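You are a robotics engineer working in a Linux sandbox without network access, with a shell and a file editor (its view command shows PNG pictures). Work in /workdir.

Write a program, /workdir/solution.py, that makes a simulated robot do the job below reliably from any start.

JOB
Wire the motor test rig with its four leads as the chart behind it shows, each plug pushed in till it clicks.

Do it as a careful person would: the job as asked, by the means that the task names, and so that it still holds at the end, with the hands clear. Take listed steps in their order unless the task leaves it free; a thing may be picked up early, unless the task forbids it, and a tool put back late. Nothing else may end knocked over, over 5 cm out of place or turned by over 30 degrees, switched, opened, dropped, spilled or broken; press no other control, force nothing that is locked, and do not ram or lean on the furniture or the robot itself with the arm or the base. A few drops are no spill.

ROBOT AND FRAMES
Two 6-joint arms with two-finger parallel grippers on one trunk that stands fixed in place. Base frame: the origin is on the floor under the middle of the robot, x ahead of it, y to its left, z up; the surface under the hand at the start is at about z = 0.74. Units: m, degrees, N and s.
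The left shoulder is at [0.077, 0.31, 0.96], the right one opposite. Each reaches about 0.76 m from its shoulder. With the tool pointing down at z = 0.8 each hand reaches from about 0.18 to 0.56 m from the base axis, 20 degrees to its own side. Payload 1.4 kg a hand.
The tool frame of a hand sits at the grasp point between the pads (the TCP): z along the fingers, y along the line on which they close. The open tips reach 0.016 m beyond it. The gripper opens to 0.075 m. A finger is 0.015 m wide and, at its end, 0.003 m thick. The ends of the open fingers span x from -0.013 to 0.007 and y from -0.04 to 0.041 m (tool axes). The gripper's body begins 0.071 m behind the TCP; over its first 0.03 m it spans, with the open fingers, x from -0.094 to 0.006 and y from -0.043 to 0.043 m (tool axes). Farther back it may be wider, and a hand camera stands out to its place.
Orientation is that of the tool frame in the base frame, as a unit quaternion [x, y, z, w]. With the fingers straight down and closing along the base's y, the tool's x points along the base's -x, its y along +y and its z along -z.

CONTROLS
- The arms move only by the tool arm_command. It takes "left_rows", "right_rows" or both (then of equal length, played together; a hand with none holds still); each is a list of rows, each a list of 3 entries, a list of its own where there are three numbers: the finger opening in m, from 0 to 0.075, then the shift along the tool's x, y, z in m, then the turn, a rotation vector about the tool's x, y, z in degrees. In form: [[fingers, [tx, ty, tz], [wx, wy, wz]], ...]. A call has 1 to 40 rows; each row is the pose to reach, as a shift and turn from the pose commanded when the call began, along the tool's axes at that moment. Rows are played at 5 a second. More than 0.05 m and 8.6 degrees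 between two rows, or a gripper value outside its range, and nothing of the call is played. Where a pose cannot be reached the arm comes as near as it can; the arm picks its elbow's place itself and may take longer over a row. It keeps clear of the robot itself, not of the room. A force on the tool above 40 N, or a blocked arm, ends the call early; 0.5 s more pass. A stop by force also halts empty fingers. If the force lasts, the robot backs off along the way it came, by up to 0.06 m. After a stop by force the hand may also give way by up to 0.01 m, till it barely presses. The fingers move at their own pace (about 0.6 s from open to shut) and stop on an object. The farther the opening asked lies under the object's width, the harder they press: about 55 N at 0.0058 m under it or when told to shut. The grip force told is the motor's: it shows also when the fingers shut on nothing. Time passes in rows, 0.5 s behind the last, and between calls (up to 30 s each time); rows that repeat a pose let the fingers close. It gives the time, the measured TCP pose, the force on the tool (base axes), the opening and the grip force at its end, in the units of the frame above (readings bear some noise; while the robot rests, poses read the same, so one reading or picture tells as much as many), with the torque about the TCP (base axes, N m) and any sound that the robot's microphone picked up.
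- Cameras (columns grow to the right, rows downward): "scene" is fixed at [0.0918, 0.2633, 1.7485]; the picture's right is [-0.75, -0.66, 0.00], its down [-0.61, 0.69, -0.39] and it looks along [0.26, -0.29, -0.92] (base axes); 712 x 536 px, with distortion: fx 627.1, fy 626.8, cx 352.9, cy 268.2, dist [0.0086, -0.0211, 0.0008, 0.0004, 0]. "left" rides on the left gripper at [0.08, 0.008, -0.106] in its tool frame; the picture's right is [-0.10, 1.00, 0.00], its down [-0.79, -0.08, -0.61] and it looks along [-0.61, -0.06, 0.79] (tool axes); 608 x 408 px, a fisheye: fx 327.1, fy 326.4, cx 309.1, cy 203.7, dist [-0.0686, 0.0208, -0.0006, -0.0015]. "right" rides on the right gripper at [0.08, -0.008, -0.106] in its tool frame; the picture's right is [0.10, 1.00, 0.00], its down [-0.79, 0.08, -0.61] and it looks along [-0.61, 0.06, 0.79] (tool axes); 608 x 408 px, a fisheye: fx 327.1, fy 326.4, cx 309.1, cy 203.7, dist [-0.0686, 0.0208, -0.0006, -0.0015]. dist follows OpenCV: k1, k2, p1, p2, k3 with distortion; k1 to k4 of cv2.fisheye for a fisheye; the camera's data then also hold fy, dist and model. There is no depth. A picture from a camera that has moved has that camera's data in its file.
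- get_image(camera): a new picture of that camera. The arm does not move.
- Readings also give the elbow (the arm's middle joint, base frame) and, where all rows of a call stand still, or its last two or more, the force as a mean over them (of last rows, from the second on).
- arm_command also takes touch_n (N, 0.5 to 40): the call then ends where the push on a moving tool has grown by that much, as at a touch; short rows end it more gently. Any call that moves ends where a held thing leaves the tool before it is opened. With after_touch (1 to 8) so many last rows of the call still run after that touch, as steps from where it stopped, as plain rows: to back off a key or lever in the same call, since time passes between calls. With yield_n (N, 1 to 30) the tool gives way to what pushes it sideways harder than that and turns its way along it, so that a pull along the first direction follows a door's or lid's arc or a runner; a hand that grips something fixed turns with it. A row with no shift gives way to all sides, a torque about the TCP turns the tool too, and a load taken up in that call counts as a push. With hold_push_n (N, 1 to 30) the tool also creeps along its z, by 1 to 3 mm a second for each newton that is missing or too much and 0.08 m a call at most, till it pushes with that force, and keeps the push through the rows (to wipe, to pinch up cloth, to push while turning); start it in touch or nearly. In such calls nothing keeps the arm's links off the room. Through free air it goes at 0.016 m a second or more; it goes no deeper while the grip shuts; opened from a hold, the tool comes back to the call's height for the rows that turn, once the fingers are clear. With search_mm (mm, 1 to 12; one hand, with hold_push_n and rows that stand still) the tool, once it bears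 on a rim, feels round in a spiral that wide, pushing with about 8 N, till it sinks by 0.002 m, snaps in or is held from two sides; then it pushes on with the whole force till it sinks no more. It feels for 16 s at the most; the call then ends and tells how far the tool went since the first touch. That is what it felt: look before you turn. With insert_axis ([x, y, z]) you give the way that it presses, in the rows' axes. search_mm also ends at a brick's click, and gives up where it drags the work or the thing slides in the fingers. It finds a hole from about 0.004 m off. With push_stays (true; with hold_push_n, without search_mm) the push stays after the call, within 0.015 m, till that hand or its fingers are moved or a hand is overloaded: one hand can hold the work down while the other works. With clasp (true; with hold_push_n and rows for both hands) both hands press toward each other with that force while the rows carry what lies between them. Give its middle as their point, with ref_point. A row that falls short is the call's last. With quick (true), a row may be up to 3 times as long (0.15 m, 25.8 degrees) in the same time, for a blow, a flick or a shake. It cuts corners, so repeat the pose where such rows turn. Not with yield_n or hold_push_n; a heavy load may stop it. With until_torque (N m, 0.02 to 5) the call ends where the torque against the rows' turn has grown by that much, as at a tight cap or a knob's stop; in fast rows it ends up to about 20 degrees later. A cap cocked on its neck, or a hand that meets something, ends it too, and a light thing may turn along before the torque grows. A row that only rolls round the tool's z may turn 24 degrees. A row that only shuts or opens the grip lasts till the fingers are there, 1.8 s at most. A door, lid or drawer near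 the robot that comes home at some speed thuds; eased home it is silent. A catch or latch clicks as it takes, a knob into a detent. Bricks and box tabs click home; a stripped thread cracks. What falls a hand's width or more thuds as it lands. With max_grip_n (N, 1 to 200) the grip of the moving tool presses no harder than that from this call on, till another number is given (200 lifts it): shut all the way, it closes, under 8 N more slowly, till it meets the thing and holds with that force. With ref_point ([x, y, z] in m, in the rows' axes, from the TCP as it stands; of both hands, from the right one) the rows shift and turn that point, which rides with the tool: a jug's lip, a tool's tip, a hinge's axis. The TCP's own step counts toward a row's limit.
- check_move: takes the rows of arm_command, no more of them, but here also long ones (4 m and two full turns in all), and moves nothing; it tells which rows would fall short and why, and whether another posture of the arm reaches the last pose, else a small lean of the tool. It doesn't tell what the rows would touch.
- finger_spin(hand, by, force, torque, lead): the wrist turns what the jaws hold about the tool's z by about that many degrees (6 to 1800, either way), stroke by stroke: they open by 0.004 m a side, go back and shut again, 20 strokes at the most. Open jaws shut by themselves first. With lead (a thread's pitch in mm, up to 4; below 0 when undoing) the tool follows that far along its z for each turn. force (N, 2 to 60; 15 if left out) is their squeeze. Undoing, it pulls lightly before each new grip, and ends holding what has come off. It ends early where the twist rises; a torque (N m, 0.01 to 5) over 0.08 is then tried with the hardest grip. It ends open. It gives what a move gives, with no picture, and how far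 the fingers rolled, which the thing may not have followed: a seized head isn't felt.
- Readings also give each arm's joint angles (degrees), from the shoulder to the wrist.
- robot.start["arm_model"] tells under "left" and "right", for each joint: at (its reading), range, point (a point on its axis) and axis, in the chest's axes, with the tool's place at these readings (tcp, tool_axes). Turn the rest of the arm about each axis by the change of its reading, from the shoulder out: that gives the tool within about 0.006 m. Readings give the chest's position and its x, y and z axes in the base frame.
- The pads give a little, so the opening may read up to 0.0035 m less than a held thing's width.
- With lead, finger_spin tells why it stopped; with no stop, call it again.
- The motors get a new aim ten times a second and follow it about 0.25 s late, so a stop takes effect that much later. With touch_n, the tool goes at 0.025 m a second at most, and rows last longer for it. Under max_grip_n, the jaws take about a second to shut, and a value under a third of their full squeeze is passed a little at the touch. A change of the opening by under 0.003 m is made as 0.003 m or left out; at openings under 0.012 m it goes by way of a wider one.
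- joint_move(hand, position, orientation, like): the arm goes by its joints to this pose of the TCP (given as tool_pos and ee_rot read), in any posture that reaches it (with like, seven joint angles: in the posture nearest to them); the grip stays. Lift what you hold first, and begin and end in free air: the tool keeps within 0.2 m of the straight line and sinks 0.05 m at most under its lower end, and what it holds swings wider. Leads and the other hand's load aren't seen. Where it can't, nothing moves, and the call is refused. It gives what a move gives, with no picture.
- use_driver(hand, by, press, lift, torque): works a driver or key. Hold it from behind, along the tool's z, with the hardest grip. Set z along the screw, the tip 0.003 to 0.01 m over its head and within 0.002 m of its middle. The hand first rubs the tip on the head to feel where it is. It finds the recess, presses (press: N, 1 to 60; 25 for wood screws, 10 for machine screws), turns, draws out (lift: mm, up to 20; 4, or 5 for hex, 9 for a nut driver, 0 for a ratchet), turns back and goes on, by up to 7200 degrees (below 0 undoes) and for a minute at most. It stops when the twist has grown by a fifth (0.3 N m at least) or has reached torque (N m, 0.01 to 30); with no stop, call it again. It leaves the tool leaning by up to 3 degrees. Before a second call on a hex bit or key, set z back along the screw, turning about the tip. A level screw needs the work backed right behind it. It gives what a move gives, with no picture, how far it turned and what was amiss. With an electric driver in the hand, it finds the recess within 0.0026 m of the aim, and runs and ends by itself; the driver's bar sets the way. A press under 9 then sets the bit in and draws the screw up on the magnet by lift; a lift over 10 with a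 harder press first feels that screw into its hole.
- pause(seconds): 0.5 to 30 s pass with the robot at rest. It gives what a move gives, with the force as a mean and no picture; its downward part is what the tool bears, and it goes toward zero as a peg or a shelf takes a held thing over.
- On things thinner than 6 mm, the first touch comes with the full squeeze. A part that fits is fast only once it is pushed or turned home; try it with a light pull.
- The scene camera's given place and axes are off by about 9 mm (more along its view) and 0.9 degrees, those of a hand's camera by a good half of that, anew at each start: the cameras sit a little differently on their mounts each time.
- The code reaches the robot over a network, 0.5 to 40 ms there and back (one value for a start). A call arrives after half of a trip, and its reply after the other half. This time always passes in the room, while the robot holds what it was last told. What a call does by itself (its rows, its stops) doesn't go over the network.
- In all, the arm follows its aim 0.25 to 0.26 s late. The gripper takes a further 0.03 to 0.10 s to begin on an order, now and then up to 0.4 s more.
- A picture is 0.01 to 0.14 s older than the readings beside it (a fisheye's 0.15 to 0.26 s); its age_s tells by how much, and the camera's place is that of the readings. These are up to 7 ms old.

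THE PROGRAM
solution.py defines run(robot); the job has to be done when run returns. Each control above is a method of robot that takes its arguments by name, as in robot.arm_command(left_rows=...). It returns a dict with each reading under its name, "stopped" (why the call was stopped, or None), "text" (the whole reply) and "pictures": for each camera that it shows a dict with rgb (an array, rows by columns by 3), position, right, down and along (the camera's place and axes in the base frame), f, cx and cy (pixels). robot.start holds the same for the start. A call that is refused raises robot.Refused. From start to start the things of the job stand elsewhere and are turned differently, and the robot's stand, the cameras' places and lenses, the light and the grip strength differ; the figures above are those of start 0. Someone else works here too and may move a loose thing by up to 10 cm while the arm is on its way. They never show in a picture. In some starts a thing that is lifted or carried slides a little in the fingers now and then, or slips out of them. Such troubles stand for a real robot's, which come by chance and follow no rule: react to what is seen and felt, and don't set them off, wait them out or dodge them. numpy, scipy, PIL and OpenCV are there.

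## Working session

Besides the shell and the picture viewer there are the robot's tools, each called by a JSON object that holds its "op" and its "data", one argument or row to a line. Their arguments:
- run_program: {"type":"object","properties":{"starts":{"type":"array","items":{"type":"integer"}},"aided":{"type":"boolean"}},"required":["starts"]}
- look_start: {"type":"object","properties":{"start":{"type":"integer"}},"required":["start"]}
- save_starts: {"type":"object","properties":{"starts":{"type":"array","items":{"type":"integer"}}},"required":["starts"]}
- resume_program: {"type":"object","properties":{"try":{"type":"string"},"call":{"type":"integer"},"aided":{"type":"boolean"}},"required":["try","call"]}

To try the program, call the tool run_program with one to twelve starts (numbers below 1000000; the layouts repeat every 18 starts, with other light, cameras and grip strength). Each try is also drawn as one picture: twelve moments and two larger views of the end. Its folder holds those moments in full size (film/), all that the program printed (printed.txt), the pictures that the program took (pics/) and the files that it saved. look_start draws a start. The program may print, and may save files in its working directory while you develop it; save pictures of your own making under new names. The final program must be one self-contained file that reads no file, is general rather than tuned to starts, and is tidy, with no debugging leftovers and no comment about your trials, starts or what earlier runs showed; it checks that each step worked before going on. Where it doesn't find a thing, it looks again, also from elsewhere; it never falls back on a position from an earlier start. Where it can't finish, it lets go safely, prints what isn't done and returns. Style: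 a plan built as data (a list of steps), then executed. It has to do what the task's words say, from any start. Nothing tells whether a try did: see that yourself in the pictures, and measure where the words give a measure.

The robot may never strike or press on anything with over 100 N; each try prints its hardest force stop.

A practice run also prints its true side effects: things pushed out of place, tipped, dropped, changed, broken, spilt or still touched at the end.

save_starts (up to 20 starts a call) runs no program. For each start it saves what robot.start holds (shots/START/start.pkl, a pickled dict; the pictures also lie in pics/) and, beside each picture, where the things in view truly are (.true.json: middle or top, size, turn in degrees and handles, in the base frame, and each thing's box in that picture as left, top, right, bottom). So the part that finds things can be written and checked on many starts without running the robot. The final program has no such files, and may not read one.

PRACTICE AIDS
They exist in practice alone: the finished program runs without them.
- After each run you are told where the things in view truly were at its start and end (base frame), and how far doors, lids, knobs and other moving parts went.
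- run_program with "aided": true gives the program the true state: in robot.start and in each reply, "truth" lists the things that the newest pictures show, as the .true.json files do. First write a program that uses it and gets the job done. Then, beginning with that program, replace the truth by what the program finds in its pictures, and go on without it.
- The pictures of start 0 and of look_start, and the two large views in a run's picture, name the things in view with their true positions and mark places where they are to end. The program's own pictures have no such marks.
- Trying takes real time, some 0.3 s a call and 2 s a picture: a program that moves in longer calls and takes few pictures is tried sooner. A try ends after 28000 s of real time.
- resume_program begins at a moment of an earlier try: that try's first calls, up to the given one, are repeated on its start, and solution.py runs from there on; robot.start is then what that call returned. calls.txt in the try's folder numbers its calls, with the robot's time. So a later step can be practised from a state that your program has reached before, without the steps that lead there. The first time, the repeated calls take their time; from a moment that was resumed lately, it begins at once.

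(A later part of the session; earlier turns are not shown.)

{"op": "run_program", "data": {
  "starts": [35,18,20,22,26,28,29,30,31,33,34],
  "aided": true
}}

```text
start 35: the program ran to its end; ended at 560 s after 309 calls; force stops 0; side effects: none; picture: runs/027_start35/film.png
truly, at the start (base frame, m): red lead middle [0.294, -0.001, 0.743]; red lead plug middle [0.396, 0.034, 0.745], turned -87.0 degrees; red lead plug middle [0.4, -0.024, 0.745], turned -87.0 degrees; red lead middle [0.311, -0.227, 0.743]; red lead plug middle [0.402, -0.168, 0.745], turned -72.0 degrees; red lead plug middle [0.419, -0.223, 0.745], turned -72.0 degrees; blue lead middle [0.31, -0.093, 0.743]; blue lead plug middle [0.417, -0.063, 0.746], turned -89.0 degrees; blue lead plug middle [0.418, -0.121, 0.746], turned -89.0 degrees; black lead middle [0.287, 0.224, 0.743]; black lead plug middle [0.395, 0.219, 0.745], turned -108.0 degrees; black lead plug middle [0.376, 0.164, 0.745], turned -108.0 degrees; arm board middle [0.397, -0.425, 0.748], turned -90.0 degrees; orange motor arm middle [0.3, -0.423, 0.771], turned -88.0 degrees; blue motor arm middle [0.365, -0.423, 0.771], turned -89.0 degrees; orange motor arm middle [0.429, -0.423, 0.771], turned -91.0 degrees
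truly, at the end (base frame, m): red lead middle [0.377, 0.117, 0.769]; red lead plug middle [0.477, 0.185, 0.782], turned -89.0 degrees; red lead plug middle [0.477, 0.051, 0.782], turned -90.0 degrees; red lead middle [0.374, -0.053, 0.774]; red lead plug middle [0.477, 0.001, 0.782], turned -90.0 degrees; red lead plug middle [0.477, -0.104, 0.783], turned -91.0 degrees; blue lead middle [0.379, 0.03, 0.77]; blue lead plug middle [0.479, 0.11, 0.782], turned -90.0 degrees; blue lead plug middle [0.479, -0.054, 0.782], turned -90.0 degrees; black lead middle [0.374, -0.192, 0.77]; black lead plug middle [0.477, -0.154, 0.782], turned -90.0 degrees; black lead plug middle [0.477, -0.23, 0.782], turned -90.0 degrees; orange motor arm middle [0.3, -0.423, 0.771], turned -88.0 degrees; blue motor arm middle [0.365, -0.423, 0.771], turned -89.0 degrees; orange motor arm middle [0.429, -0.423, 0.771], turned -91.0 degrees; arm board middle [0.397, -0.425, 0.748], turned -90.0 degrees
seen in:8 calls 309 t 560 cpu 37 setbacks 0 dabs 19 snaps 8

start 18: the program ran to its end; ended at 536 s after 301 calls; force stops 0; side effects: none; picture: runs/027_start18/film.png
truly, at the start (base frame, m): red lead middle [0.333, 0.035, 0.743]; red lead plug middle [0.436, 0.068, 0.745], turned -87.0 degrees; red lead plug middle [0.438, 0.01, 0.745], turned -87.0 degrees; red lead middle [0.285, -0.237, 0.743]; red lead plug middle [0.392, -0.221, 0.745], turned -97.0 degrees; red lead plug middle [0.385, -0.279, 0.745], turned -97.0 degrees; blue lead middle [0.269, -0.138, 0.743]; blue lead plug middle [0.37, -0.094, 0.746], turned -82.0 degrees; blue lead plug middle [0.379, -0.152, 0.746], turned -82.0 degrees; black lead middle [0.272, 0.209, 0.743]; black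 lead plug middle [0.38, 0.202, 0.745], turned -110.0 degrees; black lead plug middle [0.361, 0.147, 0.745], turned -109.0 degrees; arm board middle [0.397, -0.425, 0.748], turned -90.0 degrees; orange motor arm middle [0.3, -0.423, 0.771], turned -88.0 degrees; blue motor arm middle [0.365, -0.423, 0.771], turned -89.0 degrees; orange motor arm middle [0.429, -0.423, 0.771], turned -91.0 degrees
truly, at the end (base frame, m): red lead middle [0.377, 0.118, 0.769]; red lead plug middle [0.477, 0.185, 0.782], turned -90.0 degrees; red lead plug middle [0.477, 0.051, 0.782], turned -90.0 degrees; red lead middle [0.375, -0.052, 0.771]; red lead plug middle [0.477, 0.001, 0.782], turned -90.0 degrees; red lead plug middle [0.477, -0.104, 0.782], turned -90.0 degrees; blue lead middle [0.38, 0.03, 0.769]; blue lead plug middle [0.479, 0.11, 0.782], turned -90.0 degrees; blue lead plug middle [0.479, -0.054, 0.782], turned -90.0 degrees; black lead middle [0.374, -0.19, 0.77]; black lead plug middle [0.477, -0.154, 0.782], turned -90.0 degrees; black lead plug middle [0.477, -0.23, 0.782], turned -90.0 degrees; orange motor arm middle [0.3, -0.423, 0.771], turned -88.0 degrees; blue motor arm middle [0.365, -0.423, 0.771], turned -89.0 degrees; orange motor arm middle [0.429, -0.423, 0.771], turned -91.0 degrees; arm board middle [0.397, -0.425, 0.748], turned -90.0 degrees
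seen in:8 calls 301 t 536 cpu 35 setbacks 0 dabs 19 snaps 8

start 20: the program ran to its end; ended at 580 s after 331 calls; force stops 0; side effects: none; picture: runs/027_start20/film.png
truly, at the start (base frame, m): red lead middle [0.271, 0.01, 0.743]; red lead plug middle [0.379, 0.015, 0.745], turned -102.0 degrees; red lead plug middle [0.368, -0.037, 0.745], turned -100.0 degrees; red lead middle [0.25, -0.212, 0.743]; red lead plug middle [0.356, -0.23, 0.745], turned -115.0 degrees; red lead plug middle [0.331, -0.283, 0.745], turned -115.0 degrees; blue lead middle [0.29, -0.077, 0.743]; blue lead plug middle [0.397, -0.107, 0.746], turned -119.0 degrees; blue lead plug middle [0.366, -0.156, 0.746], turned -122.0 degrees; black lead middle [0.315, 0.134, 0.743]; black lead plug middle [0.42, 0.159, 0.745], turned -92.0 degrees; black lead plug middle [0.418, 0.101, 0.745], turned -92.0 degrees; arm board middle [0.397, -0.475, 0.748], turned -90.0 degrees; orange motor arm middle [0.3, -0.473, 0.771], turned -88.0 degrees; blue motor arm middle [0.365, -0.473, 0.771], turned -89.0 degrees; orange motor arm middle [0.429, -0.473, 0.771], turned -91.0 degrees
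truly, at the end (base frame, m): red lead middle [0.377, 0.068, 0.768]; red lead plug middle [0.477, 0.135, 0.782], turned -90.0 degrees; red lead plug middle [0.477, 0.001, 0.782], turned -90.0 degrees; red lead middle [0.375, -0.102, 0.771]; red lead plug middle [0.477, -0.049, 0.782], turned -90.0 degrees; red lead plug middle [0.477, -0.154, 0.782], turned -90.0 degrees; blue lead middle [0.379, -0.02, 0.769]; blue lead plug middle [0.479, 0.06, 0.782], turned -90.0 degrees; blue lead plug middle [0.479, -0.104, 0.782], turned -90.0 degrees; black lead middle [0.374, -0.238, 0.771]; black lead plug middle [0.477, -0.204, 0.782], turned -90.0 degrees; black lead plug middle [0.477, -0.28, 0.782], turned -90.0 degrees; orange motor arm middle [0.3, -0.473, 0.771], turned -88.0 degrees; blue motor arm middle [0.365, -0.473, 0.771], turned -89.0 degrees; arm board middle [0.397, -0.475, 0.748], turned -90.0 degrees; orange motor arm middle [0.429, -0.473, 0.771], turned -91.0 degrees
seen in:8 calls 331 t 580 cpu 38 setbacks 0 dabs 24 snaps 8

start 22: the program ran to its end; ended at 584 s after 333 calls; force stops 1, the hardest at 40 N; side effects: none; picture: runs/027_start22/film.png
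truly, at the start (base frame, m): red lead middle [0.269, 0.047, 0.743]; red lead plug middle [0.376, 0.066, 0.745], turned -95.0 degrees; red lead plug middle [0.37, 0.008, 0.745], turned -95.0 degrees; red lead middle [0.283, -0.194, 0.745]; red lead plug middle [0.388, -0.194, 0.746], turned -105.0 degrees; red lead plug middle [0.383, -0.228, 0.745], turned -94.0 degrees; blue lead middle [0.308, -0.118, 0.743]; blue lead plug middle [0.398, -0.051, 0.746], turned -66.0 degrees; blue lead plug middle [0.417, -0.105, 0.746], turned -70.0 degrees; black lead middle [0.271, 0.2, 0.743]; black lead plug middle [0.379, 0.209, 0.745], turned -100.0 degrees; black lead plug middle [0.368, 0.152, 0.745], turned -100.0 degrees; arm board middle [0.397, -0.425, 0.748], turned -90.0 degrees; orange motor arm middle [0.3, -0.423, 0.771], turned -88.0 degrees; blue motor arm middle [0.365, -0.423, 0.771], turned -89.0 degrees; orange motor arm middle [0.429, -0.423, 0.771], turned -91.0 degrees
truly, at the end (base frame, m): red lead middle [0.377, 0.118, 0.769]; red lead plug middle [0.477, 0.185, 0.782], turned -90.0 degrees; red lead plug middle [0.477, 0.051, 0.782], turned -90.0 degrees; red lead middle [0.375, -0.053, 0.769]; red lead plug middle [0.477, 0.001, 0.782], turned -90.0 degrees; red lead plug middle [0.477, -0.104, 0.782], turned -90.0 degrees; blue lead middle [0.379, 0.03, 0.769]; blue lead plug middle [0.479, 0.11, 0.782], turned -90.0 degrees; blue lead plug middle [0.479, -0.054, 0.782], turned -90.0 degrees; black lead middle [0.374, -0.181, 0.771]; black lead plug middle [0.476, -0.153, 0.782], turned -92.0 degrees; black lead plug middle [0.477, -0.23, 0.781], turned -90.0 degrees; orange motor arm middle [0.3, -0.423, 0.771], turned -88.0 degrees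; blue motor arm middle [0.365, -0.423, 0.771], turned -89.0 degrees; orange motor arm middle [0.429, -0.423, 0.771], turned -91.0 degrees; arm board middle [0.397, -0.425, 0.748], turned -90.0 degrees
seen in:8 calls 333 t 584 cpu 38 setbacks 1 dabs 20 snaps 8

start 26: the program ran to its end; ended at 1213 s after 683 calls; force stops 2, the hardest at 40 N; side effects: none; picture: runs/027_start26/film.png
truly, at the start (base frame, m): red lead middle [0.272, -0.02, 0.743]; red lead plug middle [0.364, 0.035, 0.745], turned -76.0 degrees; red lead plug middle [0.381, -0.02, 0.745], turned -74.0 degrees; red lead middle [0.244, -0.191, 0.743]; red lead plug middle [0.349, -0.164, 0.745], turned -91.0 degrees; red lead plug middle [0.348, -0.222, 0.745], turned -91.0 degrees; blue lead middle [0.264, -0.101, 0.743]; blue lead plug middle [0.366, -0.077, 0.746], turned -94.0 degrees; blue lead plug middle [0.374, -0.125, 0.746], turned -88.0 degrees; black lead middle [0.291, 0.144, 0.743]; black lead plug middle [0.399, 0.15, 0.745], turned -103.0 degrees; black lead plug middle [0.387, 0.094, 0.745], turned -102.0 degrees; arm board middle [0.397, -0.425, 0.748], turned -90.0 degrees; orange motor arm middle [0.3, -0.423, 0.771], turned -88.0 degrees; blue motor arm middle [0.365, -0.423, 0.771], turned -89.0 degrees; orange motor arm middle [0.429, -0.423, 0.771], turned -91.0 degrees
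truly, at the end (base frame, m): red lead middle [0.377, 0.117, 0.768]; red lead plug middle [0.477, 0.185, 0.782], turned -89.0 degrees; red lead plug middle [0.477, 0.051, 0.782], turned -90.0 degrees; red lead middle [0.387, -0.061, 0.773]; red lead plug middle [0.477, -0.103, 0.781], turned -91.0 degrees; red lead plug middle [0.477, 0.001, 0.782], turned -89.0 degrees; blue lead middle [0.38, 0.029, 0.768]; blue lead plug middle [0.479, 0.11, 0.782], turned -90.0 degrees; blue lead plug middle [0.479, -0.054, 0.781], turned -89.0 degrees; black lead middle [0.389, -0.151, 0.779]; black lead plug middle [0.477, -0.154, 0.781], turned -90.0 degrees; black lead plug middle [0.477, -0.23, 0.782], turned -90.0 degrees; orange motor arm middle [0.3, -0.423, 0.771], turned -88.0 degrees; blue motor arm middle [0.365, -0.423, 0.771], turned -89.0 degrees; orange motor arm middle [0.429, -0.423, 0.771], turned -91.0 degrees; arm board middle [0.397, -0.425, 0.748], turned -90.0 degrees
seen in:8 calls 683 t 1213 cpu 85 setbacks 5 dabs 65 snaps 9

start 28: the program ran to its end; ended at 745 s after 441 calls; force stops 0; side effects: none; picture: runs/027_start28/film.png
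truly, at the start (base frame, m): red lead middle [0.272, -0.013, 0.743]; red lead plug middle [0.353, 0.059, 0.745], turned -64.0 degrees; red lead plug middle [0.379, 0.007, 0.745], turned -64.0 degrees; red lead middle [0.292, -0.268, 0.743]; red lead plug middle [0.392, -0.226, 0.745], turned -83.0 degrees; red lead plug middle [0.399, -0.283, 0.745], turned -83.0 degrees; blue lead middle [0.325, -0.114, 0.743]; blue lead plug middle [0.43, -0.078, 0.746], turned -86.0 degrees; blue lead plug middle [0.434, -0.136, 0.746], turned -86.0 degrees; black lead middle [0.307, 0.178, 0.743]; black lead plug middle [0.41, 0.21, 0.745], turned -88.0 degrees; black lead plug middle [0.412, 0.152, 0.745], turned -88.0 degrees; arm board middle [0.397, -0.425, 0.748], turned -90.0 degrees; orange motor arm middle [0.3, -0.423, 0.771], turned -88.0 degrees; blue motor arm middle [0.365, -0.423, 0.771], turned -89.0 degrees; orange motor arm middle [0.429, -0.423, 0.771], turned -91.0 degrees
truly, at the end (base frame, m): red lead middle [0.377, 0.117, 0.768]; red lead plug middle [0.477, 0.185, 0.782], turned -89.0 degrees; red lead plug middle [0.477, 0.051, 0.782], turned -90.0 degrees; red lead middle [0.375, -0.052, 0.771]; red lead plug middle [0.477, 0.001, 0.782], turned -90.0 degrees; red lead plug middle [0.477, -0.104, 0.782], turned -90.0 degrees; blue lead middle [0.379, 0.029, 0.769]; blue lead plug middle [0.479, 0.11, 0.782], turned -90.0 degrees; blue lead plug middle [0.479, -0.054, 0.782], turned -90.0 degrees; black lead middle [0.374, -0.192, 0.767]; black lead plug middle [0.477, -0.154, 0.781], turned -90.0 degrees; black lead plug middle [0.477, -0.23, 0.782], turned -90.0 degrees; orange motor arm middle [0.3, -0.423, 0.771], turned -88.0 degrees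; blue motor arm middle [0.365, -0.423, 0.771], turned -89.0 degrees; orange motor arm middle [0.429, -0.423, 0.771], turned -91.0 degrees; arm board middle [0.397, -0.425, 0.748], turned -90.0 degrees
seen in:8 calls 441 t 745 cpu 41 setbacks 1 dabs 49 snaps 8

start 29: the program ran to its end; ended at 549 s after 301 calls; force stops 0; side effects: none; picture: runs/027_start29/film.png
truly, at the start (base frame, m): red lead middle [0.308, 0.076, 0.743]; red lead plug middle [0.418, 0.061, 0.745], turned -119.0 degrees; red lead plug middle [0.39, 0.01, 0.745], turned -119.0 degrees; red lead middle [0.299, -0.231, 0.743]; red lead plug middle [0.407, -0.237, 0.745], turned -109.0 degrees; red lead plug middle [0.389, -0.292, 0.745], turned -109.0 degrees; blue lead middle [0.292, -0.078, 0.743]; blue lead plug middle [0.395, -0.037, 0.746], turned -83.0 degrees; blue lead plug middle [0.402, -0.094, 0.746], turned -83.0 degrees; black lead middle [0.24, 0.156, 0.743]; black lead plug middle [0.347, 0.175, 0.745], turned -96.0 degrees; black lead plug middle [0.341, 0.117, 0.745], turned -96.0 degrees; arm board middle [0.397, -0.425, 0.748], turned -90.0 degrees; orange motor arm middle [0.3, -0.423, 0.771], turned -88.0 degrees; blue motor arm middle [0.365, -0.423, 0.771], turned -89.0 degrees; orange motor arm middle [0.429, -0.423, 0.771], turned -91.0 degrees
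truly, at the end (base frame, m): red lead middle [0.378, 0.112, 0.768]; red lead plug middle [0.477, 0.185, 0.782], turned -90.0 degrees; red lead plug middle [0.477, 0.051, 0.782], turned -90.0 degrees; red lead middle [0.375, -0.052, 0.77]; red lead plug middle [0.477, 0.001, 0.782], turned -90.0 degrees; red lead plug middle [0.477, -0.104, 0.782], turned -90.0 degrees; blue lead middle [0.379, 0.03, 0.768]; blue lead plug middle [0.479, 0.11, 0.782], turned -90.0 degrees; blue lead plug middle [0.479, -0.054, 0.782], turned -90.0 degrees; black lead middle [0.374, -0.192, 0.77]; black lead plug middle [0.477, -0.154, 0.782], turned -90.0 degrees; black lead plug middle [0.477, -0.23, 0.782], turned -90.0 degrees; orange motor arm middle [0.3, -0.423, 0.771], turned -88.0 degrees; blue motor arm middle [0.365, -0.423, 0.771], turned -89.0 degrees; orange motor arm middle [0.429, -0.423, 0.771], turned -91.0 degrees; arm board middle [0.397, -0.425, 0.748], turned -90.0 degrees
seen in:8 calls 301 t 549 cpu 35 setbacks 1 dabs 15 snaps 8

start 30: the program ran to its end; ended at 479 s after 257 calls; force stops 0; side effects: none; picture: runs/027_start30/film.png
truly, at the start (base frame, m): red lead middle [0.304, -0.005, 0.743]; red lead plug middle [0.397, 0.048, 0.745], turned -75.0 degrees; red lead plug middle [0.411, -0.004, 0.745], turned -74.0 degrees; red lead middle [0.263, -0.217, 0.743]; red lead plug middle [0.369, -0.194, 0.745], turned -93.0 degrees; red lead plug middle [0.366, -0.251, 0.745], turned -93.0 degrees; blue lead middle [0.333, -0.088, 0.743]; blue lead plug middle [0.438, -0.052, 0.746], turned -81.0 degrees; blue lead plug middle [0.441, -0.109, 0.746], turned -88.0 degrees; black lead middle [0.302, 0.156, 0.743]; black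 lead plug middle [0.408, 0.176, 0.745], turned -95.0 degrees; black lead plug middle [0.403, 0.118, 0.745], turned -95.0 degrees; orange motor arm middle [0.3, -0.423, 0.771], turned -88.0 degrees; arm board middle [0.397, -0.425, 0.748], turned -90.0 degrees
truly, at the end (base frame, m): red lead middle [0.377, 0.117, 0.769]; red lead plug middle [0.477, 0.185, 0.782], turned -89.0 degrees; red lead plug middle [0.477, 0.051, 0.782], turned -90.0 degrees; red lead middle [0.393, -0.107, 0.759]; red lead plug middle [0.477, 0.001, 0.782], turned -90.0 degrees; red lead plug middle [0.466, -0.246, 0.746], turned -146.0 degrees; blue lead middle [0.38, 0.03, 0.769]; blue lead plug middle [0.479, 0.11, 0.782], turned -90.0 degrees; blue lead plug middle [0.479, -0.054, 0.782], turned -90.0 degrees; black lead middle [0.395, -0.134, 0.775]; black lead plug middle [0.475, -0.152, 0.782], turned -98.0 degrees; black lead plug middle [0.475, -0.226, 0.782], turned -102.0 degrees; orange motor arm middle [0.3, -0.423, 0.771], turned -88.0 degrees; blue motor arm middle [0.365, -0.423, 0.771], turned -89.0 degrees; orange motor arm middle [0.429, -0.423, 0.771], turned -91.0 degrees; arm board middle [0.397, -0.425, 0.748], turned -90.0 degrees
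Not done: the power lead isn't in DRIVER POWER.
seen in:5 calls 257 t 479 cpu 43 setbacks 1 dabs 14 snaps 7

start 31: the program ran to its end; ended at 711 s after 410 calls; force stops 0; side effects: none; picture: runs/027_start31/film.png
truly, at the start (base frame, m): red lead middle [0.324, 0.015, 0.745]; red lead plug middle [0.427, 0.044, 0.745], turned -90.0 degrees; red lead plug middle [0.429, -0.013, 0.746], turned -90.0 degrees; red lead middle [0.256, -0.24, 0.743]; red lead plug middle [0.353, -0.192, 0.745], turned -80.0 degrees; red lead plug middle [0.364, -0.249, 0.745], turned -80.0 degrees; blue lead middle [0.303, -0.042, 0.743]; blue lead plug middle [0.411, -0.068, 0.746], turned -118.0 degrees; blue lead plug middle [0.383, -0.119, 0.746], turned -119.0 degrees; black lead middle [0.285, 0.135, 0.743]; black lead plug middle [0.392, 0.146, 0.745], turned -100.0 degrees; black lead plug middle [0.383, 0.089, 0.745], turned -100.0 degrees; arm board middle [0.397, -0.425, 0.748], turned -90.0 degrees; blue motor arm middle [0.365, -0.423, 0.771], turned -89.0 degrees; orange motor arm middle [0.3, -0.423, 0.771], turned -88.0 degrees; orange motor arm middle [0.429, -0.423, 0.771], turned -91.0 degrees
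truly, at the end (base frame, m): red lead middle [0.377, 0.118, 0.768]; red lead plug middle [0.477, 0.185, 0.782], turned -89.0 degrees; red lead plug middle [0.477, 0.051, 0.782], turned -90.0 degrees; red lead middle [0.375, -0.056, 0.771]; red lead plug middle [0.477, 0.001, 0.782], turned -89.0 degrees; red lead plug middle [0.477, -0.104, 0.782], turned -90.0 degrees; blue lead middle [0.379, 0.03, 0.769]; blue lead plug middle [0.479, 0.11, 0.782], turned -90.0 degrees; blue lead plug middle [0.479, -0.054, 0.782], turned -90.0 degrees; black lead middle [0.378, -0.173, 0.767]; black lead plug middle [0.477, -0.154, 0.781], turned -89.0 degrees; black lead plug middle [0.477, -0.23, 0.781], turned -90.0 degrees; orange motor arm middle [0.3, -0.423, 0.771], turned -88.0 degrees; blue motor arm middle [0.365, -0.423, 0.771], turned -89.0 degrees; orange motor arm middle [0.429, -0.423, 0.771], turned -91.0 degrees; arm board middle [0.397, -0.425, 0.748], turned -90.0 degrees
seen in:8 calls 410 t 711 cpu 42 setbacks 2 dabs 27 snaps 8

start 33: the program ran to its end; ended at 522 s after 289 calls; force stops 0; side effects: none; picture: runs/027_start33/film.png
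truly, at the start (base frame, m): red lead middle [0.293, 0.036, 0.743]; red lead plug middle [0.402, 0.041, 0.745], turned -103.0 degrees; red lead plug middle [0.387, -0.015, 0.745], turned -102.0 degrees; red lead middle [0.311, -0.257, 0.743]; red lead plug middle [0.409, -0.211, 0.745], turned -80.0 degrees; red lead plug middle [0.419, -0.268, 0.745], turned -80.0 degrees; blue lead middle [0.312, -0.074, 0.743]; blue lead plug middle [0.422, -0.089, 0.746], turned -113.0 degrees; blue lead plug middle [0.399, -0.142, 0.746], turned -113.0 degrees; black lead middle [0.295, 0.139, 0.743]; black lead plug middle [0.383, 0.2, 0.745], turned -72.0 degrees; black lead plug middle [0.404, 0.146, 0.745], turned -71.0 degrees; arm board middle [0.397, -0.425, 0.748], turned -90.0 degrees; orange motor arm middle [0.3, -0.423, 0.771], turned -88.0 degrees; blue motor arm middle [0.365, -0.423, 0.771], turned -89.0 degrees; orange motor arm middle [0.429, -0.423, 0.771], turned -91.0 degrees
truly, at the end (base frame, m): red lead middle [0.377, 0.118, 0.769]; red lead plug middle [0.477, 0.185, 0.782], turned -90.0 degrees; red lead plug middle [0.477, 0.051, 0.782], turned -90.0 degrees; red lead middle [0.374, -0.052, 0.773]; red lead plug middle [0.477, 0.001, 0.782], turned -90.0 degrees; red lead plug middle [0.477, -0.104, 0.782], turned -90.0 degrees; blue lead middle [0.379, 0.03, 0.769]; blue lead plug middle [0.479, 0.11, 0.782], turned -90.0 degrees; blue lead plug middle [0.479, -0.054, 0.782], turned -90.0 degrees; black lead middle [0.374, -0.192, 0.77]; black lead plug middle [0.477, -0.154, 0.782], turned -90.0 degrees; black lead plug middle [0.477, -0.23, 0.782], turned -90.0 degrees; orange motor arm middle [0.3, -0.423, 0.771], turned -88.0 degrees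; blue motor arm middle [0.365, -0.423, 0.771], turned -89.0 degrees; orange motor arm middle [0.429, -0.423, 0.771], turned -91.0 degrees; arm board middle [0.397, -0.425, 0.748], turned -90.0 degrees
seen in:8 calls 289 t 522 cpu 31 setbacks 0 dabs 21 snaps 8

start 34: the program ran to its end; ended at 1110 s after 630 calls; force stops 0; side effects: none; picture: runs/027_start34/film.png
truly, at the start (base frame, m): red lead middle [0.352, 0.115, 0.743]; red lead plug middle [0.457, 0.144, 0.745], turned -91.0 degrees; red lead plug middle [0.456, 0.086, 0.745], turned -90.0 degrees; red lead middle [0.307, -0.072, 0.745]; red lead plug middle [0.415, -0.081, 0.746], turned -110.0 degrees; red lead plug middle [0.393, -0.138, 0.745], turned -112.0 degrees; blue lead middle [0.337, -0.043, 0.743]; blue lead plug middle [0.421, 0.03, 0.746], turned -64.0 degrees; blue lead plug middle [0.446, -0.022, 0.746], turned -64.0 degrees; black lead middle [0.376, 0.265, 0.743]; black lead plug middle [0.479, 0.301, 0.745], turned -87.0 degrees; black lead plug middle [0.482, 0.243, 0.745], turned -86.0 degrees; orange motor arm middle [0.35, -0.323, 0.771], turned -88.0 degrees; blue motor arm middle [0.415, -0.323, 0.771], turned -89.0 degrees; orange motor arm middle [0.479, -0.323, 0.771], turned -91.0 degrees; arm board middle [0.447, -0.325, 0.748], turned -90.0 degrees
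truly, at the end (base frame, m): red lead middle [0.427, 0.218, 0.768]; red lead plug middle [0.527, 0.285, 0.782], turned -90.0 degrees; red lead plug middle [0.527, 0.151, 0.782], turned -90.0 degrees; red lead middle [0.425, 0.046, 0.768]; red lead plug middle [0.527, 0.101, 0.782], turned -90.0 degrees; red lead plug middle [0.527, -0.004, 0.782], turned -90.0 degrees; blue lead middle [0.43, 0.13, 0.768]; blue lead plug middle [0.529, 0.21, 0.782], turned -90.0 degrees; blue lead plug middle [0.529, 0.046, 0.782], turned -90.0 degrees; black lead middle [0.439, -0.117, 0.771]; black lead plug middle [0.527, -0.13, 0.782], turned -90.0 degrees; black lead plug middle [0.527, -0.054, 0.782], turned -90.0 degrees; orange motor arm middle [0.35, -0.324, 0.771], turned -88.0 degrees; blue motor arm middle [0.415, -0.324, 0.771], turned -89.0 degrees; orange motor arm middle [0.479, -0.324, 0.771], turned -91.0 degrees; arm board middle [0.447, -0.325, 0.748], turned -90.0 degrees
seen in:8 calls 630 t 1110 cpu 81 setbacks 8 dabs 39 snaps 10
```

```bash
cd /workdir/dev; wc -l p[0-9]*.py; ls /workdir/runs | tail -30; cat brief.sh
```

```text
  184 p0_head.py
   35 p1_rigdata.py
  130 p2_rig.py
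  144 p3_solids.py
  227 p4_plugs.py
   56 p5_kin.py
   10 p5_zconsts.py
  277 p6_arm.py
  129 p7_table.py
  208 p8_grasps.py
  405 p9_job.py
 1805 total
019_start0
019_start3
019_start4
019_start6
020_start6
021_start6
022_start11
022_start3
022_start5
022_start6
023_start11
024_start11
025_start11
026_start1
026_start14
026_start17
026_start5
026_start7
026_start9
027_start18
027_start20
027_start22
027_start26
027_start28
027_start29
027_start30
027_start31
027_start33
027_start34
027_start35
#!/bin/bash
# brief.sh RUN[.START] : one line per grasp with what followed
for d in /workdir/runs/$(printf %03d ${1%%.*})_start$([[ $1 == *.* ]] && echo ${1##*.} || echo '*'); do echo "== ${d##*/}"
awk '/ grasp /||/ grasp$/{if(l)print l; l=$0; sub(/ grasp/,"",l); sub(/ lead/,"",l); sub(/socket=/,"",l); l=l" |"; next}
/ dab /{l=l"."; next} / press /{l=l ($0~/snap/?"S":"p"); next} / survey /{l=l"o"; next}
/setback/{s=$0; sub(/.*why=/,"",s); l=l" ["$1" "substr(s,1,42)"]"; next} /!.*(pop|thud)/{l=l" "$1 $NF; next} /!.*force/{l=l" "$1"F"; next} /Error|inspect/{l=l" "$0} END{print l}' $d/notes.txt | cut -c1-${2:-200}; done
```

```bash
cd /workdir/dev; cat p9_job.py
```

```text
# ---------------------------------------------------------------- handling a plug

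EMPTY_LEVEL, CARRY_LEVEL = 0.115, 0.09
WIDE_OPEN = 0.07
CLICKS = {"snap", "click"}
PROBE_FORCE = 15
# The pushes that seat a plug, as x, y and z; the later ones rock it.
SEATING_FORCES = [(26, 0, 0), (29, 0, 0), (31, 0, -3), (31, 0, 3), (32, 3, 0), (32, -3, 0)]
# Where round the socket's seen middle the nose is tried, as y and z.
SEEK = 0.0008 * np.array([(0, 0), (0, 0), (0, -1), (0, 1), (1, 0), (-1, 0), (0, 0), (0, -2), (0, 2), (1, -1), (-1, 1),
                          (1, 1), (-1, -1)])


class Handling:
    """One plug's way from the table into a socket, or to a better place on the table."""

    def __init__(self, grasp):
        self.grasp, self.arm, self.plug, self.kind = grasp, grasp.arm, grasp.plug, grasp.plug.kind
        self.taken = self.held = None  # the plug's pose in the tool frame: as it was gripped, and as last seen

    @property
    def place(self):
        return self.arm.tool @ self.held

    def tool_for(self, place):
        return place @ inverse(self.held)

    def see_lying(self, least=0.3):
        """Look at the plug on the table again; tells whether it is there. It may have been nudged since."""
        arm, view = self.arm, self.arm.look()
        found = arm.find_plug(view, self.kind, max(least, 0.6))
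        if not found:
            doubt = arm.cover[18:, 18:]
            arm.watch(self.plug.pose, doubt + spread((2, 2, 5), (0.002, 0.004, 0.001)))
            found = arm.find_plug(view, self.kind, least)
            if not found:
                arm.watch(self.plug.pose, doubt)
        note("lying", view=view, camera=arm.camera_for(arm.errors), kind=self.kind, place=arm.plug_for(arm.errors), moved=(arm.plug_for(arm.errors), self.plug.pose), tool=(arm.tool, self.grasp.tool(arm.plug_for(arm.errors))))
        self.plug.pose = arm.plug_for(arm.errors)
        return found

    def see_held(self):
        self.check_grip()
        view = self.arm.look()
        self.held, share = find_held(view, self.arm.mount, self.kind, self.taken, self.arm.opening)
        note("held", view=view, kind=self.kind, place=self.place, share=share, hidden=hidden_share(view, self.kind, self.place), moved=(self.place, self.arm.tool @ self.taken), hand=self.arm.opening, held=self.held, mount=self.arm.mount)
        if not self.kind.round and hidden_share(view, self.kind, self.place) > 0.15:
            raise Setback("a cord is caught between the fingers")
        if share < 0.45:
            raise Setback("the plug doesn't sit well in the fingers")

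    def check_grip(self):
        width = self.grasp.hold.width(self.kind)
        if not width - (0.0036 if self.grasp.hold.on_body else 0.006) < self.arm.opening < width + 0.0015:
            raise Setback("the fingers don't hold the plug as they should")

    def above(self, height, aside=0.0):
        return shifted(self.grasp.tool(self.plug.pose), y=aside, z=height)

    def approach(self):
        """Bring the open fingers just over the plug, brushing aside any cord that hangs there."""
        arm, grasp = self.arm, self.grasp
        arm.grip = grasp.opening
        arm.travel(self.above(0.07), EMPTY_LEVEL)
        arm.watch(self.plug.pose, self.plug.doubt + spread(2, 0.0015))
        if grasp.entry is None:
            if not self.see_lying():
                raise Setback("the plug isn't where it was seen")
            arm.follow([self.above(0.016)], pace=0.014)
        else:
            self.see_lying(least=0.8)
            arm.grip = NEARLY_SHUT
            arm.follow([self.above(0.06, grasp.entry)] * 3 + [self.above(0.013, grasp.entry)], pace=0.012, rest=2)
            arm.settle(self.above(0.013, grasp.entry), 0.005)
            arm.follow([self.above(0.013)], pace=0.006, rest=1, free=False)
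            arm.fingers(grasp.opening)
        arm.settle(self.above(0.015 if grasp.entry is None else 0.012), 0.002)
        if not self.see_lying():
            raise Setback("the plug isn't where it was seen")

    def straddle(self):
        """Lower the fingers on both sides of the plug."""
        arm, aim = self.arm, np.zeros(3)
        for tolerance in (0.0025, 0.0035, 0.005):
            arm.follow([shifted(self.above(0), *aim)], pace=0.006, free=False)
            self.see_lying()
            miss = arm.tool[:3, 3] - self.above(0)[:3, 3]
            if max(abs(miss @ self.plug.pose[:3, 0]), miss[2]) < tolerance:
                return
            aim -= 0.7 * np.clip(miss, -0.003, 0.003)
            arm.follow([shifted(arm.tool, z=max(0, 0.013 - miss[2])), shifted(self.above(0.014), *aim)], pace=0.01, rest=2)
        raise Setback("something keeps the fingers from getting down beside the plug")

    def take(self):
        arm, hold = self.arm, self.grasp.hold
        self.approach()
        self.straddle()
        middle = apply(inverse(arm.tool) @ self.plug.pose, (hold.along, 0, 0)) * (1, 0, 1)
        along = unit(self.plug.pose[:3, 0] @ arm.tool[:3, :3] * (1, 0, 1))
        across = np.array([0, -1 if hold.backward else 1, 0])
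        self.taken = self.held = pose(np.c_[along, across, np.cross(along, across)], middle - hold.along * along)
        arm.fingers(0.0)
        note("grip", opening=arm.opening)
        self.check_grip()

    def lift(self):
        """Draw the plug up and back, out from under whatever lies across its nose."""
        arm, back = self.arm, -0.022 * self.plug.pose[:2, 0]
        if arm.strain(shifted(arm.tool, *back, 0.018)) > 0.6:
            back = (0, 0)
        arm.follow([shifted(arm.tool, z=0.006), shifted(arm.tool, *back, 0.018), shifted(arm.tool, *back, 0.035)], pace=0.012)
        self.check_grip()
        if self.grasp.entry is not None and self.grasp.target is None:
            self.see_held()

    def lay_down(self, place):
        self.arm.travel(shifted(self.tool_for(place), z=0.02), CARRY_LEVEL - 0.03, 0.02)
        self.check_grip()
        self.arm.look()
        self.arm.follow([self.tool_for(place)], pace=0.008, free=False)
        self.plug.pose = self.place
        self.let_go(0.025)

    def let_go(self, room=0.013):
        self.arm.fingers(max(self.grasp.hold.width(self.kind) + room, self.arm.grip))
        self.held = None
        self.arm.follow([shifted(self.arm.tool, x=-0.006, z=0.05)], pace=0.015, rest=1)

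    def carry(self, place):
        """The farther the way, the higher it leads, so that the trailing end hops over what lies between."""
        goal = self.tool_for(place)
        self.arm.travel(goal, np.clip(distance(goal, self.arm.tool) - 0.13, CARRY_LEVEL, 0.22), 0.02)

    def plug_in(self, socket):
        """Feel for the socket with light dabs of the nose, then push the plug in till it clicks."""
        arm, nose = self.arm, self.kind.nose[0]
        mouth = shifted(socket_pose(socket), x=-nose)
        # In front of a module of its own colour a plug doesn't show; raised, it has the white chart behind it.
        front = next(module[3] for module in MODULES if module[1] < SOCKETS[socket] < module[0])
        rise = 0.085 if likeness(np.array(front), self.kind.hue) > 0.5 else 0.0
        self.carry(shifted(mouth, x=-0.022, z=rise))
        self.see_held()
        if rise:
            arm.follow([self.tool_for(shifted(mouth, x=-0.022))], pace=0.02)
            arm.look()
        arm.dab(self.tool_for(shifted(mouth, x=-0.007)), free=True)
        arm.look()
        aim = -0.5 * self.miss(socket)
        note("dry", at=(self.place, mouth))
        for offset in SEEK:
            for _ in range(4):
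                arm.dab(self.tool_for(shifted(mouth, 0.002, *(aim + offset))))
                self.check_grip()
                view = arm.look()  # only for notes
                miss = self.miss(socket) - offset
                note("dab", at=(self.place, mouth), offset=offset, miss=miss, view=view, kind=self.kind, place=self.place, hand=arm.opening)
                aim -= 0.6 * np.clip(miss, -0.002, 0.002)
                if np.abs(miss).max() < 0.0009:
                    break
            touched = self.place[0, 3]
            if self.press((PROBE_FORCE, 0, 0)):
                return
            if self.place[0, 3] > min(touched + 0.0015, 0.003 - nose):
                if self.push_home(socket):
                    return
                self.press((-12, 0, 0))
            else:
                self.touches_face()
            clear = shifted(arm.tool, x=min(0, -0.014 - nose - self.place[0, 3]))
            arm.follow([clear, shifted(clear, z=rise)], pace=0.01, free=False)
            self.see_held()
            if rise:
                arm.follow([clear], pace=0.02)
        raise Setback(f"the plug didn't go into {socket}")

    def miss(self, socket):
        return (apply(self.place, (self.kind.nose[0], 0, 0)) - socket_pose(socket)[:3, 3])[1:]

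    def push_home(self, socket):
        """Push ever harder on a plug whose nose is in the socket, leaning against any drift that would jam it."""
        lean = np.zeros(3)
        for force in SEATING_FORCES:
            drift = self.miss(socket) - (0, 0.0004)
            lean[1:] = np.clip(lean[1:] - 2500 * (drift - np.clip(drift, -0.0005, 0.0005)), -7, 7)
            if self.press(lean + force):
                self.press(lean + SEATING_FORCES[0])
                return True
        return False

    def press(self, force):
        """Push on the plug where it is; tells whether it clicked."""
        tip = apply(self.place, (self.kind.nose[0], 0, 0))
        self.arm.heard -= CLICKS
        self.arm.push(self.tool_for(pose(None, tip + (0.002 - self.kind.nose[0], 0, 0))), self.held[:3, 3], force)
        self.check_grip()
        view = self.arm.look()  # only for notes
        note("press", force=np.round(force).astype(int).tolist(), heard="snap" * bool(self.arm.heard & CLICKS), place=self.place, view=view, kind=self.kind, hand=self.arm.opening)
        return bool(self.arm.heard & CLICKS)

    def touches_face(self):
        """The nose rests on the rig's front: that tells how far the plug is from the camera."""
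        ray = unit(self.held[:3, 3] - self.arm.mount[:3, 3])
        gap = np.clip(-self.kind.nose[0] - self.place[0, 3], -0.001, 0.004)
        self.taken = pose(self.taken[:3, :3], self.taken[:3, 3] + ray * gap)

    def give_up(self, origin):
        """Put back where it was taken whatever the hand still holds, and lift the hand clear."""
        arm = self.arm
        if self.held is not None and arm.opening > 0.004 and arm.tool[2, 3] > 0.03:
            arm.follow([shifted(arm.tool, x=min(0, -0.05 - arm.tool[0, 3]))], pace=0.01, free=False)
            self.lay_down(origin)
        else:
            self.let_go()


# ---------------------------------------------------------------- the job

LEADS = {"motor lead": BLACK, "supply lead": RED, "signal lead": BLUE, "power lead": RED}
CHART = {"motor lead": ("STAND IN", "DRIVER MOTOR"), "supply lead": ("SUPPLY OUT", "METER IN"),
         "signal lead": ("THROTTLE OUT", "DRIVER SIGNAL"), "power lead": ("METER OUT", "DRIVER POWER")}
LOOKOUTS = [(-0.15, 0.0), (-0.22, 0.05), (-0.12, -0.05), (-0.2, -0.1), (-0.2, 0.1)]
ATTEMPTS = 4
STANDS_OUT = 0.0019


class Job:
    def __init__(self, robot):
        self.heard = set()
        self.left, self.right = self.arms = [Arm(robot, side, self.heard) for side in ("left", "right")]
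        self.table = Table(LEADS)
        self.parked, self.found, self.inspected = set(), set(), True

    def park(self, arm):
        if arm not in self.parked:
            arm.travel(inverse(arm.rig(arm.errors)) @ hand_pose((0.28, 0.45 * arm.outward, 0.99), 0), 0.2, 0.04)
            self.parked.add(arm)

    def call_up(self, arm):
        self.park(self.left if arm is self.right else self.right)
        self.parked.discard(arm)

    @staticmethod
    def lookout(arm, x, y):
        """The nearest pose to this place from which an arm can look down on the table and the rig."""
        places = (hand_pose((x, y + step * arm.outward, 0.23), 0) for step in np.arange(0, 0.5, 0.02))
        return next((place for place in places if arm.strain(place) < 0.5), None)

    def look_down(self, arm, x, y, opening=WIDE_OPEN):
        self.call_up(arm)
        place = self.lookout(arm, x, y)
        if place is None:
            return None
        arm.grip = opening
        arm.travel(place, EMPTY_LEVEL, 0.04)
        view = arm.look(fingers=True)
        arm.knows_rig |= len(view.marks) >= 8
        if not arm.knows_rig:
            arm.forget_rig()
            return None
        self.table.take_in(view)
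        note("survey", view=view, table=self.table)
        return view

    def handiest(self, y):
        return min(self.arms, key=lambda arm: 0.1 * (arm in self.parked) - y * arm.outward)

    def survey(self):
        """Find the rig with both hands' cameras, and the leads before it."""
        for x, aside in LOOKOUTS:
            if self.found == set(KINDS) and all(arm.knows_rig for arm in self.arms):
                return
            for arm in (self.right, self.left):
                self.look_down(arm, x, aside + 0.13 * arm.outward, NEARLY_SHUT)
            for kind in set(KINDS) - self.found:
                if all(plug.fresh for plug in self.table.plugs if plug.kind is kind):
                    self.table.pair_up(kind)
                    self.found.add(kind)

    def find(self, plugs, socket):
        """Those of the plugs that can be seen now, looked for where they should be and then all over the table."""
        other_end = self.table.other_end(plugs[0])
        expected = min((plug.pose[1, 3] for plug in plugs), key=lambda y: abs(y - SOCKETS[socket]))
        if other_end not in plugs:
            expected = np.clip(expected, other_end.pose[1, 3] - 0.2, other_end.pose[1, 3] + 0.2)
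        nearby = [(x, expected + aside) for x, aside in LOOKOUTS[:3]]
        for count, (x, y) in enumerate(nearby + list(product((-0.14, -0.22), (0.17, 0.0, -0.17)))):
            if (all if count < 2 else any)(plug.fresh for plug in plugs):
                break
            y = np.clip(y, -0.22, 0.22)
            self.look_down(self.handiest(y), x, y, (WIDE_OPEN, NEARLY_SHUT)[count % 2])
        return [plug for plug in plugs if plug.fresh]

    @property
    def oriented(self):
        return [arm for arm in self.arms if arm.knows_rig]

    def loose(self, lead):
        return [plug for plug in self.table.plugs if plug.lead == lead and plug.kind in self.found]

    def make_room(self, lead, sockets):
        """Where a loop from these sockets will hang over a lead, lay the lead's left plug midway between its strands."""
        middle = np.mean([SOCKETS[socket] for socket in sockets])
        for _ in range(4):
            if len(self.loose(lead)) < 2 or set(sockets) & set(self.table.seated):
                return
            move = room_making_move(self.find(self.loose(lead), sockets[0]), middle)
            if move is None:
                return
            plug, place = move
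            grasps = carrying_grasps(self.oriented, Surroundings(self.table, plug), plug, [(0, place)])
            grasp = min(grasps, key=lambda grasp: grasp.cost, default=None)
            note("grasp", grasp=grasp, socket="room")
            if grasp is None or grasp.cost > HOPELESS:
                return
            self.handle(grasp)

    def wire(self, lead, sockets):
        """Finish this lead, so that no loose end of it gets in the way of the next."""
        for socket in 2 * sockets:
            self.connect(lead, socket)

    def connect(self, lead, socket):
        """Put a loose end of this lead into the socket."""
        failed = []
        for _ in range(ATTEMPTS):
            if socket in self.table.seated or not self.loose(lead):
                return
            grasp = choose_grasp(self.oriented, self.table, self.find(self.loose(lead), socket), socket, failed)
            note("grasp", grasp=grasp, socket=socket)
            if grasp is None:
                return
            if not self.handle(grasp, socket):
                failed.append((grasp.plug, grasp.hold))
            if "pop" in self.heard:
                self.inspect()

    def handle(self, grasp, socket=None):
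        """Take a plug and bring it where the grasp is meant to; tells whether that worked."""
        self.call_up(grasp.arm)
        self.table.disturbed()
        self.inspected = False
        handling = Handling(grasp)
        try:
            handling.take()
            if grasp.target is not None:
                handling.lift()
                handling.lay_down(grasp.target)
                return True
            if socket in self.table.seated:
                handling.push_home(socket)
            else:
                handling.lift()
                handling.plug_in(socket)
            self.table.seat(grasp.plug, socket)
            handling.let_go()
            return True
        except Setback as setback:
            note("setback", why=setback)
            try:
                handling.give_up(grasp.plug.pose)
            except Setback:
                handling.let_go()
            return False

    def inspect(self):
        """Look at every socket that was filled. A plug that stands out is pushed home; one that is gone counts as loose."""
        if self.inspected:
            return
        self.heard.clear()
        readings = {socket: [] for socket in self.table.seated}
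        for y, ((x, aside), opening) in product((0.13, -0.13), zip(LOOKOUTS, (WIDE_OPEN, NEARLY_SHUT, WIDE_OPEN))):
            view = self.look_down(self.handiest(y), x, y + aside, opening)
            for socket, plug in self.table.seated.items() if view else ():
                readings[socket].append(find_seated(view, plug.kind, socket_pose(socket)))
        self.inspected = True
        note("inspect", gaps=" ".join(f"{np.median([g for g in v if g is not None and g < 1] or [1]) * 1000:.1f}" for k, v in readings.items()))
        for socket, gaps in readings.items():
            plug, seen = self.table.seated[socket], [gap for gap in gaps if gap not in (None, np.inf)]
            if not seen and np.inf in gaps:
                self.table.unseat(socket)
            elif seen and np.median(seen) > STANDS_OUT:
                plug.pose, plug.doubt = shifted(socket_pose(socket), x=-np.median(seen)), spread(2, 0.001)
                grasps = plugging_grasps(self.oriented, Surroundings(self.table, plug), plug, plug.pose, socket)
                self.handle(min(grasps, key=lambda grasp: grasp.cost), socket)

    def withdraw(self):
        for arm in self.arms:
            self.park(arm)


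def run(robot):
    job = Job(robot)
    wiring = [(job.survey,), (job.make_room, "power lead", CHART["motor lead"]),
              *((job.wire, lead, sockets) for lead, sockets in CHART.items()), (job.inspect,)]
    plan = 3 * wiring + [(job.withdraw,)]
    for action, *details in plan:
        for _ in range(3):
            try:
                action(*details)
                break
            except Setback as setback:
                print("Setback:", setback)
    for lead, sockets in CHART.items():
        for socket in set(sockets) - set(job.table.seated):
            print(f"Not done: the {lead} isn't in {socket}.")
```

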